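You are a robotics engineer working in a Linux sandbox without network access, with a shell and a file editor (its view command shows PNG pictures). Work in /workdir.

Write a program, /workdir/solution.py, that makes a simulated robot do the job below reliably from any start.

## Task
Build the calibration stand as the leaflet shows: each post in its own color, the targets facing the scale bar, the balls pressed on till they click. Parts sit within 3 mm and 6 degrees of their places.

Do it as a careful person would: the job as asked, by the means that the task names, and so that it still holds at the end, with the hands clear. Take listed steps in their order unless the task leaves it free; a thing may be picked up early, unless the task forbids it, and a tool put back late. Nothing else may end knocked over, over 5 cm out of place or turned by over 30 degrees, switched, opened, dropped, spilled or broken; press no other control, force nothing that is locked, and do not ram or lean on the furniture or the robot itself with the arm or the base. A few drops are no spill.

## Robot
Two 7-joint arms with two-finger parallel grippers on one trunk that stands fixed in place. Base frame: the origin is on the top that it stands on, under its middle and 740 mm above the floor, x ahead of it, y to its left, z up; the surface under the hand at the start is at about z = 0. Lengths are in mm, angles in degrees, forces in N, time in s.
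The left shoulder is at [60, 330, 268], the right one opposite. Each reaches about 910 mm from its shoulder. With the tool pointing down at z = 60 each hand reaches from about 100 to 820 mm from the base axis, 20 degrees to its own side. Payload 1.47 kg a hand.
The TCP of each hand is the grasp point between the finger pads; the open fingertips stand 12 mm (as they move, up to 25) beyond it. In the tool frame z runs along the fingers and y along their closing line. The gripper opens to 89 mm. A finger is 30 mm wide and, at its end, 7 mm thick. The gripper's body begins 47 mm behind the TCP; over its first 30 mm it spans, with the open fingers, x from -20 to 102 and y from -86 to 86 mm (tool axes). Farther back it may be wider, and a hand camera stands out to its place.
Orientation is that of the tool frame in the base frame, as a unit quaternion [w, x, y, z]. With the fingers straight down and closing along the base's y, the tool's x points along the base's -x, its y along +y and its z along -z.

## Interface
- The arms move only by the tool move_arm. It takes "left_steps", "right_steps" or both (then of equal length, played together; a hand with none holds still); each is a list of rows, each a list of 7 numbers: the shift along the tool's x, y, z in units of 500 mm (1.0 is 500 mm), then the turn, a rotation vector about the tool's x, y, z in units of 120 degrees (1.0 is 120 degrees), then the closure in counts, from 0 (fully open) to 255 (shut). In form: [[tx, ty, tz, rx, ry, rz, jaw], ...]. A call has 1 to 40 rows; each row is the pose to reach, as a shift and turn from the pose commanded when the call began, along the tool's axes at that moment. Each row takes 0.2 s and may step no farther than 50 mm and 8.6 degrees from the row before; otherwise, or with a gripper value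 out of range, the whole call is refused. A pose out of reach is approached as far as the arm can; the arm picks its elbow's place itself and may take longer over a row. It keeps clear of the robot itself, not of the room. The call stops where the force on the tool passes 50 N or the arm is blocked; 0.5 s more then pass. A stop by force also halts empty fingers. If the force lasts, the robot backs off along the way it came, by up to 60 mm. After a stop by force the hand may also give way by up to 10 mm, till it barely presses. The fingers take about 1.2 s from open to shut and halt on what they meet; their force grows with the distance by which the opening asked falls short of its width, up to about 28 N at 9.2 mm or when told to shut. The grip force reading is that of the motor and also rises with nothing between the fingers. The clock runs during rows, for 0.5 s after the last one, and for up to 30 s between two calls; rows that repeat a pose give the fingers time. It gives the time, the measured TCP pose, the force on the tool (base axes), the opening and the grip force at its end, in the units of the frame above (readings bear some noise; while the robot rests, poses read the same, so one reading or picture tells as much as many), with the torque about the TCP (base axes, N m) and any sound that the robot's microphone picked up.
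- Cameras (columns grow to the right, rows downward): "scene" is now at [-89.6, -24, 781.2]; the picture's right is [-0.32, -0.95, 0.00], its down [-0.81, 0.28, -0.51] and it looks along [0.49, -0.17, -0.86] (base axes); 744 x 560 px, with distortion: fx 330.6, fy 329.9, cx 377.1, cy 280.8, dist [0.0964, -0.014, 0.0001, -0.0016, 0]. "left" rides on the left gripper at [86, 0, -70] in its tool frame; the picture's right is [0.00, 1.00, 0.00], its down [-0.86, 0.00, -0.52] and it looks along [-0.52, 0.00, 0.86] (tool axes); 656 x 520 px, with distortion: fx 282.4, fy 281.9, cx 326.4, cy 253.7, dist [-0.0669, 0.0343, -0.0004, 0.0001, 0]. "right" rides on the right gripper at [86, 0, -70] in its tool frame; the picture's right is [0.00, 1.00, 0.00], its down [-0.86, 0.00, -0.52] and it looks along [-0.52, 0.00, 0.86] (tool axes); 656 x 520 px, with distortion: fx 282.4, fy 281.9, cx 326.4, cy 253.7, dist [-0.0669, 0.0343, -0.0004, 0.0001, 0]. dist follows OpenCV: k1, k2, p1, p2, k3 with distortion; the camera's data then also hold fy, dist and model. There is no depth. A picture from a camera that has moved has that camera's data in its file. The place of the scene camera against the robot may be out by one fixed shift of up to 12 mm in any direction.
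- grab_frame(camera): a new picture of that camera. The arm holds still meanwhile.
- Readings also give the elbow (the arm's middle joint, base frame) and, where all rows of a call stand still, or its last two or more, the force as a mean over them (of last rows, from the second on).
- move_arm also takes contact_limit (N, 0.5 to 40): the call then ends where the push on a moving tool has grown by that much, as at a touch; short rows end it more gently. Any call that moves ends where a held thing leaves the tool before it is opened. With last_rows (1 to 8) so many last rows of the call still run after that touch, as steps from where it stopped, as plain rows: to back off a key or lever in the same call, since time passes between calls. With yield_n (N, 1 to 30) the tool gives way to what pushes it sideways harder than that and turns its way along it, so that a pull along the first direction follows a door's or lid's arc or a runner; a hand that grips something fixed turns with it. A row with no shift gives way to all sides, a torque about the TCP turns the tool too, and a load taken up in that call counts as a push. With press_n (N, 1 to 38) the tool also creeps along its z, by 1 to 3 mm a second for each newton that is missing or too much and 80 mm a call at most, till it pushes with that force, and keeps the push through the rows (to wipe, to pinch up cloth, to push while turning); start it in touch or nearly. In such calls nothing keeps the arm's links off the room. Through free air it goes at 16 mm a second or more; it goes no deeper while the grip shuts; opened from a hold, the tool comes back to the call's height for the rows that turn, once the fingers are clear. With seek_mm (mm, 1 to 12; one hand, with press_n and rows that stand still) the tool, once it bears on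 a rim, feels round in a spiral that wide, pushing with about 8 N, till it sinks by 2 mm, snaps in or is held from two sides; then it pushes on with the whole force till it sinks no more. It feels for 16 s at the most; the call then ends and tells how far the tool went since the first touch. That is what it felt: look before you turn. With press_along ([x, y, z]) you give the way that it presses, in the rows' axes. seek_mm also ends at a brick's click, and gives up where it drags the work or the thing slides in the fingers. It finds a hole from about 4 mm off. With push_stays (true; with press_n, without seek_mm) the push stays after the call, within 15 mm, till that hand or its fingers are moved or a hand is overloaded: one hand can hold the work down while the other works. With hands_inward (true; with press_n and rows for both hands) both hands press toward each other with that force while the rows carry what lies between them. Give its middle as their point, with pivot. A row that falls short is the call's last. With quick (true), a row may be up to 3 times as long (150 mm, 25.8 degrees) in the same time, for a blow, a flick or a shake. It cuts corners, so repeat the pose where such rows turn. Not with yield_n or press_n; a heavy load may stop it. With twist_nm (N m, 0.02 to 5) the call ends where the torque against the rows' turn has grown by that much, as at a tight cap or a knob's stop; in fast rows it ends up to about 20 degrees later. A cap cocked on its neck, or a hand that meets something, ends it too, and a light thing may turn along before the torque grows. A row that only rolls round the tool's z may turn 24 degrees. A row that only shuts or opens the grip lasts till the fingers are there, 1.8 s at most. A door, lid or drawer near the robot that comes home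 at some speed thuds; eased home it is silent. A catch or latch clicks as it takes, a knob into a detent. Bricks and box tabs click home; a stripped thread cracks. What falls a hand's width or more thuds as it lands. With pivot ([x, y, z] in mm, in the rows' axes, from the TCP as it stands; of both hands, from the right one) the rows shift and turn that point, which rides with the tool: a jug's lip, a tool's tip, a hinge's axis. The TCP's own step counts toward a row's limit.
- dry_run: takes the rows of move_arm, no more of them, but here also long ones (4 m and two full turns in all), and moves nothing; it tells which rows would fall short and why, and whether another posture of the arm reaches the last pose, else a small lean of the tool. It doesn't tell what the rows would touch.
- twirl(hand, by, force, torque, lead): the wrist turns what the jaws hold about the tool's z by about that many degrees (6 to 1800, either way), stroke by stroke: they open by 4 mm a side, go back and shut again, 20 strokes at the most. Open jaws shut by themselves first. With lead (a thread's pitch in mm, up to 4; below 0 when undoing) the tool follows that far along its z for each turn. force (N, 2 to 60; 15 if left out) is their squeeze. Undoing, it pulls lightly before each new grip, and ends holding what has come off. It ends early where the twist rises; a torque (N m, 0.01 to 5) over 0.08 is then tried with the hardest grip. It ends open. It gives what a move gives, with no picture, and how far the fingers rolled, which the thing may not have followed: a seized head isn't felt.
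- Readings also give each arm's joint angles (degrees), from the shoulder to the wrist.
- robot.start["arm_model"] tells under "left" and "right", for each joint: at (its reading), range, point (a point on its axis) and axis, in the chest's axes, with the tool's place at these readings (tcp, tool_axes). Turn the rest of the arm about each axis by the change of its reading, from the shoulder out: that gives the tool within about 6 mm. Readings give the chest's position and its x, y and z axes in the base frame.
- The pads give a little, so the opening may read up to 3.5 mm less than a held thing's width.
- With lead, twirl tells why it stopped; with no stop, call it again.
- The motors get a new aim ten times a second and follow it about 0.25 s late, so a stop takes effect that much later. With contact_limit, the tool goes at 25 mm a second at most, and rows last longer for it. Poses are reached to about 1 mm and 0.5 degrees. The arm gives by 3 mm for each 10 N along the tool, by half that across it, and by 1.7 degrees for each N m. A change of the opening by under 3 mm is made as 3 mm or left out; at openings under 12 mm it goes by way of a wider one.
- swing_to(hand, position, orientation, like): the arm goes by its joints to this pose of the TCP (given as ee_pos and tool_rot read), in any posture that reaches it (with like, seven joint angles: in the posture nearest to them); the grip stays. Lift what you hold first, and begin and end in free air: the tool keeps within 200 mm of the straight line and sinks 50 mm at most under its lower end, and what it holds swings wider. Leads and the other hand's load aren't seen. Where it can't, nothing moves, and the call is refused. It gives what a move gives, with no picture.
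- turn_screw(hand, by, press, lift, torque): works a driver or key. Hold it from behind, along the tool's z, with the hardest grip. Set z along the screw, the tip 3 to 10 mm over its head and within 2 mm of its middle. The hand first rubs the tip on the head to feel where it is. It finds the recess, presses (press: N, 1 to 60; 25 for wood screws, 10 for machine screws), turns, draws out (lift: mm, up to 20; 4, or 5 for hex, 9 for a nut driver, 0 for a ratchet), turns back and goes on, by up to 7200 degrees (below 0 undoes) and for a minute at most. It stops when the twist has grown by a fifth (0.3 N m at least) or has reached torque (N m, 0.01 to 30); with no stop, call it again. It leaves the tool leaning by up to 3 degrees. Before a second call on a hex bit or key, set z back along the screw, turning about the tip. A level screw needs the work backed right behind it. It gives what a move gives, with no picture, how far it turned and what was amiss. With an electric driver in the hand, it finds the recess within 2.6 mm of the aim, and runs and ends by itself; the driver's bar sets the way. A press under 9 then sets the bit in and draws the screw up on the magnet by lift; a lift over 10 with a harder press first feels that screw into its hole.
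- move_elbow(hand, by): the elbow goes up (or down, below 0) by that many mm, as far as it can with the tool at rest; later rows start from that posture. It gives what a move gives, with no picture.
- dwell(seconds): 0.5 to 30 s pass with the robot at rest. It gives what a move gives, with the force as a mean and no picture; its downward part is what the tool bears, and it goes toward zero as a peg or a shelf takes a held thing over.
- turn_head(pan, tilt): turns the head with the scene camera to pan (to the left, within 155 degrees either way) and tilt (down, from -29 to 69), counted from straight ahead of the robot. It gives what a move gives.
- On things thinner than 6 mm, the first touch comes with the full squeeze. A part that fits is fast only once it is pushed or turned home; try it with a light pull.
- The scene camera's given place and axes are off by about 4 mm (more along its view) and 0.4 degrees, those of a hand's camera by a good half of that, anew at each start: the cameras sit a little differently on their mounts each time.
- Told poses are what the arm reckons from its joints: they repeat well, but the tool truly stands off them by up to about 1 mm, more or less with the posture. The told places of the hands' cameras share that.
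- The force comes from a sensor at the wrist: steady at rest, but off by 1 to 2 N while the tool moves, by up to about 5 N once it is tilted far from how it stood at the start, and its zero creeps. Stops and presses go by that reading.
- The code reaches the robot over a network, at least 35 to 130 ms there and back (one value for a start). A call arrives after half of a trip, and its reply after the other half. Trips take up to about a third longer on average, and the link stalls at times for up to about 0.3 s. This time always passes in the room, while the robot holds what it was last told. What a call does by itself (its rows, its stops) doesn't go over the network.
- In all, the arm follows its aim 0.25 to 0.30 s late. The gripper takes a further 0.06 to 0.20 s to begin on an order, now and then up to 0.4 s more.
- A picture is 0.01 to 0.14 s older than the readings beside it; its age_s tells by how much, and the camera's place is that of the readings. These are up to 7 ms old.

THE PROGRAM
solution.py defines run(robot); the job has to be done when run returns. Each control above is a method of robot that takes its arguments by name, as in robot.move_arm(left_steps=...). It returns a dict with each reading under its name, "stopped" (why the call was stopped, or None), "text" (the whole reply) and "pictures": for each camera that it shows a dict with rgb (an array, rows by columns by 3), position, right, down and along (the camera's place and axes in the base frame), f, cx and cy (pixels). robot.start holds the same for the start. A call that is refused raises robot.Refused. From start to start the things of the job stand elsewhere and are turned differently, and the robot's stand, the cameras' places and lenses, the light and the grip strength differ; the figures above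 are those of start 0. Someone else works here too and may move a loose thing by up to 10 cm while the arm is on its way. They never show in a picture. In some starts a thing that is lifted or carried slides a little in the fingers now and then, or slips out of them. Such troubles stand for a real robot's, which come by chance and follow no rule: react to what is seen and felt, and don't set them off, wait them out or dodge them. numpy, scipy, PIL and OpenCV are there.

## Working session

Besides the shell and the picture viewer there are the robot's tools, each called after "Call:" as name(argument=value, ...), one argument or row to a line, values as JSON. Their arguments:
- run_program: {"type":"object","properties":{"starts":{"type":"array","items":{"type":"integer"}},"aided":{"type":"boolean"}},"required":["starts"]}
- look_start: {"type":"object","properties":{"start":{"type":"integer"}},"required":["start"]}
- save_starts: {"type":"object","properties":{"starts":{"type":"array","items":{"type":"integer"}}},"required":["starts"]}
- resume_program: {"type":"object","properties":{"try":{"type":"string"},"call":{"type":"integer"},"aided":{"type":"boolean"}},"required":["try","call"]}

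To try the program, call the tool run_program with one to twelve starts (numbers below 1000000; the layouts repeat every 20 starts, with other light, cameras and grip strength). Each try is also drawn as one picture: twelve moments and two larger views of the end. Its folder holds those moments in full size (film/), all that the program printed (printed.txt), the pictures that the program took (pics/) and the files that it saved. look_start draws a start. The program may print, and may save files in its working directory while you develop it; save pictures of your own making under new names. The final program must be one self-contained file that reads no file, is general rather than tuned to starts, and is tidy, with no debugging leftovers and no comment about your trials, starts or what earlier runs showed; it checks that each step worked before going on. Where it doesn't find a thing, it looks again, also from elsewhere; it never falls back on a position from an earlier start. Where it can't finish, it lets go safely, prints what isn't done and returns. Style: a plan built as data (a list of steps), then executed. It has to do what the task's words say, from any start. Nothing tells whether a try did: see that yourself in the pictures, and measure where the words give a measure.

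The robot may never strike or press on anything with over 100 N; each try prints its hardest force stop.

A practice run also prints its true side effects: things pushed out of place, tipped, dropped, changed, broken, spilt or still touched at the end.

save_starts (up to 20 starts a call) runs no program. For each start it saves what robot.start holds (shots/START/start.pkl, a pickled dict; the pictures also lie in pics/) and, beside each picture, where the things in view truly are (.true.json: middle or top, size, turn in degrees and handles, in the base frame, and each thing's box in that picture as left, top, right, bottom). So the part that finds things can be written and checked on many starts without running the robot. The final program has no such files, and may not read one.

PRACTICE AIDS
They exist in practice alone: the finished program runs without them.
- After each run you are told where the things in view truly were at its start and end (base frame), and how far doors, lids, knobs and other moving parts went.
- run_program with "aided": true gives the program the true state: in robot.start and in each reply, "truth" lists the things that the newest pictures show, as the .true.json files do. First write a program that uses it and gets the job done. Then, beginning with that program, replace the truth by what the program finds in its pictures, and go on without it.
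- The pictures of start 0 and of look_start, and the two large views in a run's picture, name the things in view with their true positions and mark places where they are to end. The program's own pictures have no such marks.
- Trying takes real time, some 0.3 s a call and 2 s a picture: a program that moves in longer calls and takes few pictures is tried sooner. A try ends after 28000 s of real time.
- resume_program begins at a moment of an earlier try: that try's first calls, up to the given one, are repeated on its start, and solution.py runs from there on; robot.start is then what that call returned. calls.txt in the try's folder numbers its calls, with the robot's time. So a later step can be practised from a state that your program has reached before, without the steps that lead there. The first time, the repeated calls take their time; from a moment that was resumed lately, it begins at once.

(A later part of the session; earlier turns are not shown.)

Call:
run_program(
  starts=[1,2,3,10,12,17,18,14],
)

```text
start 1: the program ran to its end; ended at 37 s after 27 calls; force stops 0; side effects: none; picture: runs/006_start1/film.png
truly, at the start (base frame, mm): blue post middle [380.0, 265.0, 64.0], turned -90.0 degrees; red post middle [380.0, 205.0, 49.0], turned -90.0 degrees; yellow post middle [380.0, 145.0, 79.0], turned -90.0 degrees; checkered target middle [310.0, 245.0, 43.0], turned -90.0 degrees; checkered target middle [310.0, 165.0, 43.0], turned -90.0 degrees; scale bar middle [172.0, -332.0, 6.0], turned 89.0 degrees; white ball middle [464.0, -218.0, 24.0], turned 63.0 degrees; white ball middle [209.0, -9.0, 24.0], turned -58.0 degrees; white ball middle [429.0, -349.0, 24.0], turned -64.0 degrees; leaflet middle [652.0,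 -46.0, 133.0], turned -87.0 degrees; calibration plate middle [325.0, -50.0, 20.0], turned -90.0 degrees
truly, at the end (base frame, mm): blue post middle [380.0, 265.0, 64.0], turned -90.0 degrees; red post middle [380.0, 205.0, 49.0], turned -90.0 degrees; yellow post middle [380.0, 145.0, 79.0], turned -90.0 degrees; checkered target middle [310.0, 245.0, 43.0], turned -90.0 degrees; checkered target middle [310.0, 165.0, 43.0], turned -90.0 degrees; scale bar middle [172.0, -332.0, 6.0], turned 89.0 degrees; white ball middle [464.0, -218.0, 24.0], turned 63.0 degrees; white ball middle [209.0, -9.0, 24.0], turned -58.0 degrees; white ball middle [429.0, -349.0, 24.0], turned -64.0 degrees

start 2: the program ran to its end; ended at 35 s after 27 calls; force stops 0; side effects: none; picture: runs/006_start2/film.png
truly, at the start (base frame, mm): blue post middle [330.0, 215.0, 64.0], turned -90.0 degrees; red post middle [330.0, 155.0, 49.0], turned -90.0 degrees; yellow post middle [330.0, 95.0, 79.0], turned -90.0 degrees; checkered target middle [260.0, 195.0, 43.0], turned -90.0 degrees; checkered target middle [260.0, 115.0, 43.0], turned -90.0 degrees; scale bar middle [415.0, -171.0, 6.0], turned 94.0 degrees; white ball middle [403.0, -77.0, 24.0], turned -45.0 degrees; white ball middle [311.0, -420.0, 33.0], turned -93.0 degrees; white ball middle [239.0, -438.0, 24.0], turned -92.0 degrees; calibration plate middle [275.0, -100.0, 20.0], turned -90.0 degrees; leaflet middle [621.0, -152.0, 133.0], turned -79.0 degrees; camera lens middle [640.0, 480.0, 40.0], turned -90.0 degrees
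truly, at the end (base frame, mm): blue post middle [330.0, 215.0, 64.0], turned -90.0 degrees; red post middle [330.0, 155.0, 49.0], turned -90.0 degrees; yellow post middle [330.0, 95.0, 79.0], turned -90.0 degrees; checkered target middle [260.0, 195.0, 43.0], turned -90.0 degrees; checkered target middle [260.0, 115.0, 43.0], turned -90.0 degrees; scale bar middle [415.0, -171.0, 6.0], turned 94.0 degrees; white ball middle [403.0, -77.0, 24.0], turned -45.0 degrees; white ball middle [311.0, -420.0, 33.0], turned -93.0 degrees; white ball middle [239.0, -438.0, 24.0], turned -92.0 degrees; camera lens middle [640.0, 480.0, 40.0], turned -90.0 degrees

start 3: the program ran to its end; ended at 43 s after 28 calls; force stops 0; side effects: none; picture: runs/006_start3/film.png
truly, at the start (base frame, mm): blue post middle [380.0, 165.0, 64.0], turned -90.0 degrees; red post middle [380.0, 105.0, 49.0], turned -90.0 degrees; yellow post middle [380.0, 45.0, 79.0], turned -90.0 degrees; checkered target middle [310.0, 145.0, 43.0], turned -90.0 degrees; checkered target middle [310.0, 65.0, 43.0], turned -90.0 degrees; scale bar middle [173.0, -520.0, 6.0], turned 14.0 degrees; white ball middle [241.0, -389.0, 24.0], turned 16.0 degrees; white ball middle [167.0, -386.0, 24.0], turned 106.0 degrees; white ball middle [395.0, -459.0, 33.0], turned 88.0 degrees; calibration plate middle [325.0, -150.0, 20.0], turned -90.0 degrees; leaflet middle [591.0, -199.0, 133.0], turned -85.0 degrees
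truly, at the end (base frame, mm): blue post middle [380.0, 165.0, 64.0], turned -90.0 degrees; red post middle [380.0, 105.0, 49.0], turned -90.0 degrees; yellow post middle [380.0, 45.0, 79.0], turned -90.0 degrees; checkered target middle [310.0, 145.0, 43.0], turned -90.0 degrees; checkered target middle [310.0, 65.0, 43.0], turned -90.0 degrees; scale bar middle [173.0, -520.0, 6.0], turned 14.0 degrees; white ball middle [241.0, -389.0, 24.0], turned 16.0 degrees; white ball middle [167.0, -386.0, 24.0], turned 106.0 degrees; white ball middle [395.0, -459.0, 33.0], turned 88.0 degrees

start 10: the program ran to its end; ended at 42 s after 27 calls; force stops 0; side effects: none; picture: runs/006_start10/film.png
truly, at the start (base frame, mm): blue post middle [330.0, 315.0, 64.0], turned -90.0 degrees; red post middle [330.0, 255.0, 49.0], turned -90.0 degrees; yellow post middle [330.0, 195.0, 79.0], turned -90.0 degrees; checkered target middle [260.0, 295.0, 43.0], turned -90.0 degrees; checkered target middle [260.0, 215.0, 43.0], turned -90.0 degrees; scale bar middle [113.0, -221.0, 6.0], turned -158.0 degrees; white ball middle [442.0, 40.0, 24.0], turned 176.0 degrees; white ball middle [414.0, -171.0, 24.0], turned -1.0 degrees; white ball middle [243.0, -186.0, 24.0], turned 74.0 degrees; leaflet middle [586.0, -53.0, 133.0], turned -90.0 degrees; calibration plate middle [275.0, 0.0, 20.0], turned -90.0 degrees; camera lens middle [640.0, 580.0, 40.0], turned -90.0 degrees
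truly, at the end (base frame, mm): blue post middle [330.0, 315.0, 64.0], turned -90.0 degrees; red post middle [330.0, 255.0, 49.0], turned -90.0 degrees; yellow post middle [330.0, 195.0, 79.0], turned -90.0 degrees; checkered target middle [260.0, 295.0, 43.0], turned -90.0 degrees; checkered target middle [260.0, 215.0, 43.0], turned -90.0 degrees; scale bar middle [113.0, -221.0, 6.0], turned -158.0 degrees; white ball middle [442.0, 40.0, 24.0], turned 176.0 degrees; white ball middle [414.0, -171.0, 24.0], turned -1.0 degrees; white ball middle [243.0, -186.0, 24.0], turned 74.0 degrees

start 12: the program ran to its end; ended at 39 s after 27 calls; force stops 0; side effects: none; picture: runs/006_start12/film.png
truly, at the start (base frame, mm): blue post middle [280.0, 415.0, 64.0], turned -90.0 degrees; red post middle [280.0, 355.0, 49.0], turned -90.0 degrees; yellow post middle [280.0, 295.0, 79.0], turned -90.0 degrees; checkered target middle [210.0, 395.0, 43.0], turned -90.0 degrees; checkered target middle [210.0, 315.0, 43.0], turned -90.0 degrees; scale bar middle [355.0, 80.0, 6.0], turned 109.0 degrees; white ball middle [368.0, -116.0, 24.0], turned 27.0 degrees; white ball middle [97.0, 22.0, 24.0], turned 20.0 degrees; white ball middle [128.0, -169.0, 24.0], turned 30.0 degrees; leaflet middle [542.0, 102.0, 133.0], turned -94.0 degrees; calibration plate middle [225.0, 100.0, 20.0], turned -90.0 degrees; camera lens middle [590.0, 680.0, 40.0], turned -90.0 degrees
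truly, at the end (base frame, mm): blue post middle [280.0, 415.0, 64.0], turned -90.0 degrees; red post middle [280.0, 355.0, 49.0], turned -90.0 degrees; yellow post middle [280.0, 295.0, 79.0], turned -90.0 degrees; checkered target middle [210.0, 395.0, 43.0], turned -90.0 degrees; checkered target middle [210.0, 315.0, 43.0], turned -90.0 degrees; scale bar middle [355.0, 80.0, 6.0], turned 109.0 degrees; white ball middle [368.0, -116.0, 24.0], turned 27.0 degrees; white ball middle [97.0, 22.0, 24.0], turned 20.0 degrees; white ball middle [128.0, -169.0, 24.0], turned 30.0 degrees; leaflet middle [542.0, 102.0, 133.0], turned -94.0 degrees

start 17: the program ran to its end; ended at 39 s after 27 calls; force stops 0; side effects: none; picture: runs/006_start17/film.png
truly, at the start (base frame, mm): blue post middle [280.0, 315.0, 64.0], turned -90.0 degrees; red post middle [280.0, 255.0, 49.0], turned -90.0 degrees; yellow post middle [280.0, 195.0, 79.0], turned -90.0 degrees; checkered target middle [210.0, 295.0, 43.0], turned -90.0 degrees; checkered target middle [210.0, 215.0, 43.0], turned -90.0 degrees; scale bar middle [222.0, -299.0, 6.0], turned -79.0 degrees; white ball middle [63.0, -151.0, 24.0], turned -17.0 degrees; white ball middle [93.0, -219.0, 24.0], turned 109.0 degrees; white ball middle [300.0, -186.0, 33.0], turned 74.0 degrees; leaflet middle [556.0, -11.0, 133.0], turned -71.0 degrees; camera lens middle [590.0, 580.0, 40.0], turned -90.0 degrees; calibration plate middle [225.0, 0.0, 20.0], turned -90.0 degrees
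truly, at the end (base frame, mm): blue post middle [280.0, 315.0, 64.0], turned -90.0 degrees; red post middle [280.0, 255.0, 49.0], turned -90.0 degrees; yellow post middle [280.0, 195.0, 79.0], turned -90.0 degrees; checkered target middle [210.0, 295.0, 43.0], turned -90.0 degrees; checkered target middle [210.0, 215.0, 43.0], turned -90.0 degrees; scale bar middle [222.0, -299.0, 6.0], turned -79.0 degrees; white ball middle [63.0, -151.0, 24.0], turned -17.0 degrees; white ball middle [93.0, -219.0, 24.0], turned 109.0 degrees; white ball middle [300.0, -186.0, 33.0], turned 74.0 degrees

start 18: the program ran to its end; ended at 36 s after 27 calls; force stops 0; side effects: none; picture: runs/006_start18/film.png
truly, at the start (base frame, mm): blue post middle [380.0, 165.0, 64.0], turned -90.0 degrees; red post middle [380.0, 105.0, 49.0], turned -90.0 degrees; yellow post middle [380.0, 45.0, 79.0], turned -90.0 degrees; checkered target middle [310.0, 145.0, 43.0], turned -90.0 degrees; checkered target middle [310.0, 65.0, 43.0], turned -90.0 degrees; scale bar middle [308.0, -397.0, 6.0], turned -69.0 degrees; white ball middle [234.0, -326.0, 24.0], turned -175.0 degrees; white ball middle [464.0, -213.0, 24.0], turned -3.0 degrees; calibration plate middle [325.0, -150.0, 20.0], turned -90.0 degrees; leaflet middle [649.0, -126.0, 133.0], turned -86.0 degrees
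truly, at the end (base frame, mm): blue post middle [380.0, 165.0, 64.0], turned -90.0 degrees; red post middle [380.0, 105.0, 49.0], turned -90.0 degrees; yellow post middle [380.0, 45.0, 79.0], turned -90.0 degrees; checkered target middle [310.0, 145.0, 43.0], turned -90.0 degrees; checkered target middle [310.0, 65.0, 43.0], turned -90.0 degrees; scale bar middle [308.0, -397.0, 6.0], turned -69.0 degrees; white ball middle [234.0, -326.0, 24.0], turned -175.0 degrees; white ball middle [110.0, -460.0, 24.0], turned -17.0 degrees; white ball middle [464.0, -213.0, 24.0], turned -3.0 degrees

start 14: the program ran to its end; ended at 39 s after 27 calls; force stops 0; side effects: none; picture: runs/006_start14/film.png
truly, at the start (base frame, mm): blue post middle [380.0, 315.0, 64.0], turned -90.0 degrees; red post middle [380.0, 255.0, 49.0], turned -90.0 degrees; yellow post middle [380.0, 195.0, 79.0], turned -90.0 degrees; checkered target middle [310.0, 295.0, 43.0], turned -90.0 degrees; checkered target middle [310.0, 215.0, 43.0], turned -90.0 degrees; scale bar middle [321.0, -244.0, 6.0], turned -75.0 degrees; white ball middle [189.0, -301.0, 24.0], turned 29.0 degrees; white ball middle [293.0, -393.0, 24.0], turned 49.0 degrees; white ball middle [532.0, -303.0, 24.0], turned 59.0 degrees; leaflet middle [614.0, 26.0, 133.0], turned -106.0 degrees; calibration plate middle [325.0, 0.0, 20.0], turned -90.0 degrees
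truly, at the end (base frame, mm): blue post middle [380.0, 315.0, 64.0], turned -90.0 degrees; red post middle [380.0, 255.0, 49.0], turned -90.0 degrees; yellow post middle [380.0, 195.0, 79.0], turned -90.0 degrees; checkered target middle [310.0, 295.0, 43.0], turned -90.0 degrees; checkered target middle [310.0, 215.0, 43.0], turned -90.0 degrees; scale bar middle [321.0, -244.0, 6.0], turned -75.0 degrees; white ball middle [189.0, -301.0, 24.0], turned 29.0 degrees; white ball middle [293.0, -393.0, 24.0], turned 49.0 degrees; white ball middle [532.0, -303.0, 24.0], turned 59.0 degrees
```

```bash
cd /workdir && cat build.sh && wc -l src/*.py dev/*.py && cat src/10_math.py src/20_parts.py
```

```text
#!/bin/bash
cd /workdir; cat src/*.py "$@" > solution.py; python3 -c "import ast;ast.parse(open('solution.py').read())" && wc -l solution.py
  177 src/10_math.py
   89 src/20_parts.py
  102 src/30_vision.py
  330 src/40_arm.py
   22 dev/armfit.py
   35 dev/base0.py
   23 dev/cam0.py
   70 dev/dims.py
   30 dev/exp1.py
   35 dev/hook_survey.py
   20 dev/kin0.py
   78 dev/kin1.py
   15 dev/vt.py
 1026 total
import itertools
from dataclasses import dataclass, field

import cv2
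import numpy as np
from scipy.sparse.csgraph import dijkstra
from scipy.spatial.transform import Rotation

X, Y, Z = EYE = np.eye(3)


# ---------------------------------------------------------------- geometry

def unit(v):
    v = np.asarray(v, float)
    return v / np.maximum(np.linalg.norm(v, axis=-1, keepdims=True), 1e-12)


def norm(v):
    return np.linalg.norm(v, axis=-1)


def turned(vector):
    """Rotation matrix of a rotation vector in degrees."""
    return Rotation.from_rotvec(np.array(vector, float), degrees=True).as_matrix()


def spin(axis, degrees):
    return turned(np.multiply.outer(degrees, unit(axis)))


def turn_of(R):
    return Rotation.from_matrix(R).as_rotvec(degrees=True)


def angle(a, b):
    return np.degrees(np.arccos(np.clip((unit(a) * unit(b)).sum(-1), -1, 1)))


def heading(v):
    return np.degrees(np.arctan2(v[1], v[0]))


class Pose:
    """A place and an orientation; a @ b chains two of them."""

    def __init__(self, p=(0, 0, 0), R=EYE):
        self.p, self.R = np.array(p, float), np.array(R, float)

    def __matmul__(self, other):
        return Pose(self(other.p), self.R @ other.R)

    def __call__(self, points):
        return np.asarray(points, float) @ self.R.T + self.p

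    def inverse(self):
        return Pose(-self.p @ self.R, self.R.T)

    def local(self, points):
        return (np.asarray(points, float) - self.p) @ self.R

    def shifted(self, by):
        return Pose(self.p + by, self.R)

    def nudged(self, step):
        """Shifted by step[:3] and turned by step[3:], both in its own axes."""
        return self @ Pose(step[:3], turned(step[3:6]))

    def step_to(self, other):
        return np.r_[self.local(other.p), turn_of(self.R.T @ other.R)]


def flat(x, y, z=0.0, yaw=0.0):
    return Pose((x, y, z), spin(Z, yaw))


def pointing(yaw=0.0, pitch=0.0):
    """Tool axes: fingers down, leaned by pitch toward where the camera looks."""
    return spin(Z, yaw) @ spin(Y, 180.0 - pitch)


@dataclass
class Solid:
    """A box, a rod along z or a ball, given by its half sizes."""
    kind: str
    pose: Pose
    half: np.ndarray
    paint: str
    crisp: bool = True

    def moved(self, pose):
        return Solid(self.kind, pose @ self.pose, self.half, self.paint, self.crisp)

    def distance(self, points):
        q = self.pose.local(points)
        if self.kind == 'ball':
            return norm(q) - self.half[0]
        if self.kind == 'rod':
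            q = np.stack([norm(q[..., :2]), np.abs(q[..., 2])], -1) - self.half[1:]
        else:
            q = np.abs(q) - self.half
        return norm(np.maximum(q, 0)) + np.minimum(q.max(-1), 0)

    def depth(self, eye, rays):
        """How far each unit ray from the eye goes till it enters the solid."""
        o, d = self.pose.local(eye), rays @ self.pose.R
        d = np.where(np.abs(d) < 1e-9, 1e-9, d)
        ends = np.stack([(-self.half - o) / d, (self.half - o) / d])
        near, far = ends.min(0).max(1), ends.max(0).min(1)
        if self.kind != 'box':
            n = 3 if self.kind == 'ball' else 2
            a, b = (d[:, :n] ** 2).sum(1), d[:, :n] @ o[:n]
            square = b * b - a * (o[:n] @ o[:n] - self.half[0] ** 2)
            root = np.sqrt(np.maximum(square, 0))
            near = np.maximum(near, (-b - root) / a)
            far = np.where(square > 0, np.minimum(far, (root - b) / a), -1)
        return np.where((near < far) & (near > 0), near, np.inf)

    def outline(self, eye, gap):
        """Points on the silhouette seen from the eye, and its direction at each."""
        o, h = self.pose.local(eye), self.half
        points, ways = [np.zeros((0, 3))], [np.zeros((0, 3))]

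        def line(middle, axis):
            count = int(2 * h[axis] / gap)
            if count:
                along = ((np.arange(count) + 0.5) / count * 2 - 1) * (h[axis] - 0.3 * gap)
                points.append(middle + np.outer(along, EYE[axis]))
                ways.append(np.tile(EYE[axis], (count, 1)))

        turns = np.linspace(0, 2 * np.pi, max(12, int(2 * np.pi * h[0] / gap)), endpoint=False)
        ring = np.c_[np.cos(turns), np.sin(turns), 0 * turns]
        if self.kind == 'box':
            for axis, s, t in itertools.product(range(3), (-1, 1), (-1, 1)):
                i, j = (axis + 1) % 3, (axis + 2) % 3
                if (s * o[i] > h[i]) != (t * o[j] > h[j]):
                    line(s * h[i] * EYE[i] + t * h[j] * EYE[j], axis)
        elif self.kind == 'rod':
            for s in (-1, 1):
                rim = ring[(ring @ o > h[0]) != (s * o[2] > h[2])]
                points.append(rim * h[0] + s * h[2] * Z)
                ways.append(np.cross(Z, rim))
                if norm(o[:2]) > h[0]:
                    side = heading(o) + s * np.degrees(np.arccos(h[0] / norm(o[:2])))
                    line(spin(Z, side) @ X * h[0], 2)
        else:
            sine, w = min(h[0] / norm(o), 1.0), unit(o)
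            u = unit(np.cross(w, EYE[np.argmin(np.abs(w))]))
            rim = ring @ np.array([u, np.cross(w, u), w])
            points.append(h[0] * (rim * np.sqrt(1 - sine ** 2) + sine * w))
            ways.append(np.cross(w, rim))
        return self.pose(np.vstack(points)), np.vstack(ways) @ self.pose.R.T


def box(x, y, z, paint, crisp=True):
    """A box between the given lower and upper limits."""
    limits = np.array([x, y, z], float)
    return Solid('box', Pose(limits.mean(1)), np.ptp(limits, axis=1) / 2, paint, crisp)


def rod(x, y, z, radius, paint, crisp=True):
    return Solid('rod', Pose((x, y, np.mean(z))), np.array([radius, radius, np.ptp(z) / 2]), paint, crisp)


def sphere(centre, radius, paint):
    return Solid('ball', Pose(centre), np.full(3, float(radius)), paint)


def distance_to(solids, points):
    return np.min([s.distance(points) for s in solids] + [np.full(np.shape(points)[:-1], 1e4)], axis=0)


def cast(solids, eye, rays):
    """Index and depth of the first solid along each ray; -1 where it meets the table."""
    table = np.where(rays[:, 2] < -1e-3, -eye[2] / np.minimum(rays[:, 2], -1e-3), 1e5)
    depths = np.array([table] + [s.depth(eye, rays) for s in solids])
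    return depths.argmin(0) - 1, depths.min(0)


# ---------------------------------------------------------------- the kit

# Colours as they appear once a picture is balanced on the table's wood.
PAINTS = {
    'wood': (200, 165, 105), 'black': (42, 43, 44), 'slate': (68, 70, 70), 'holder': (85, 85, 83),
    'frame': (165, 165, 160), 'gray': (105, 103, 98), 'steel': (150, 148, 145), 'alu': (195, 195, 195),
    'white': (210, 208, 200), 'paper': (195, 187, 172), 'ink': (32, 30, 26), 'finger': (30, 28, 22),
    'red': (140, 25, 28), 'yellow': (175, 130, 20), 'blue': (25, 72, 125),
}
PLATE_TOP, RACK_TOP = 16.0, 9.0
POST_LENGTHS = {'red': 80.0, 'yellow': 140.0, 'blue': 110.0}
TIP_LENGTH = 10.0
SOCKETS = {'red': (35, 85), 'yellow': (40, 0), 'blue': (35, -85)}
SLOTS = {'left': (-8, 48), 'right': (-8, -48)}
PIN_X, PIN_Y = -48, 70
SOCKET_TOP, SLOT_TOP, PIN_TOP = 40.0, 32.0, 36.0
POST_HOLDERS = [(35, 60), (35, 0), (35, -60)]
TARGET_HOLDERS = [(-35, 40), (-35, -40)]
BALL_RADIUS, BALL_HEIGHT = 19.0, 29.0


def plate_shape():
    shape = [box((-69.7, 69.7), (-114.7, 114.7), (4, PLATE_TOP), 'black')]
    shape += [box((x - 7.4, x + 7.4), (y - 19.4, y + 19.4), (PLATE_TOP, SLOT_TOP), 'frame') for x, y in SLOTS.values()]
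    shape += [rod(x, y, (PLATE_TOP, SOCKET_TOP), 13.3, colour) for colour, (x, y) in SOCKETS.items()]
    return shape + [rod(PIN_X, y, (PLATE_TOP, PIN_TOP), 4, 'gray', False) for y in (-PIN_Y, PIN_Y)]


def rack_shape():
    shape = [box((-59.6, 59.6), (-89.6, 89.6), (1.8, RACK_TOP), 'slate')]
    shape += [box((x - 8, x + 8), (y - 20, y + 20), (RACK_TOP, 20), 'holder', False) for x, y in TARGET_HOLDERS]
    return shape + [rod(x, y, (RACK_TOP, 22), 12, 'holder', False) for x, y in POST_HOLDERS]


def strip_shape():
    shape = [box((-24.6, 24.6), (-94.6, 94.6), (1.8, RACK_TOP), 'slate')]
    return shape + [rod(0, y, (RACK_TOP, 18), 4, 'holder', False) for y in (-65, 0, 65)]


def leaflet_shape():
    """The sheet leans back from its lower edge, which is the origin, onto a foot."""
    sheet = box((0, 2), (-209, 209), (0, 298), 'paper').moved(Pose((0, 0, 3), spin(Y, 28.5)))
    return [sheet, box((8, 193), (-209, 209), (0, 3), 'paper', False)]


def bar_shape():
    shape = [box((-85, 85), (-12, 12), (0, 12), 'alu')]
    shape += [box((x - 5, x + 5), (-9, 9), (12, 12.1), 'ink') for x in range(-50, 51, 20)]
    return shape + [rod(x, 0, (-0.1, 12.1), 4.5, 'ink') for x in (-PIN_Y, PIN_Y)]


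def target_shape():
    """The checkered face looks along -x; the origin is the end of the tab."""
    shape = [box((-2.9, 2.9), (-24.6, 24.6), (18.2, 67.8), 'gray'), box((-2.9, 2.9), (-14.8, 14.8), (0, 18.2), 'gray')]
    for i, j in itertools.product((0, 1), (0, 1)):
        shape.append(box((-3.1, -2.9), (23 * i - 23, 23 * i), (20 + 23 * j, 43 + 23 * j), 'ink' if i == j else 'paper'))
    return shape


def post_shape(colour):
    neck = POST_LENGTHS[colour] - TIP_LENGTH
    return [rod(0, 0, (0, neck), 6.85, colour), rod(0, 0, (neck, neck + TIP_LENGTH), 4, 'steel', False)]


def ball_shape():
    """The origin is the sphere's centre; the collar opens along -z."""
    return [sphere((0, 0, 0), BALL_RADIUS, 'white'), rod(0, 0, (0.3 - BALL_HEIGHT, -16.5), 8.7, 'ink')]


@dataclass(eq=False)
class Thing:
    name: str
    kind: str
    shape: list
    pose: Pose = None
    seat: object = None

    def solids(self, pose=None):
        return [s.moved(pose or self.pose) for s in self.shape]

    @property
    def middle(self):
        return self.pose(self.shape[0].pose.p)


class Trouble(Exception):
    """A step did not work out this time."""
```

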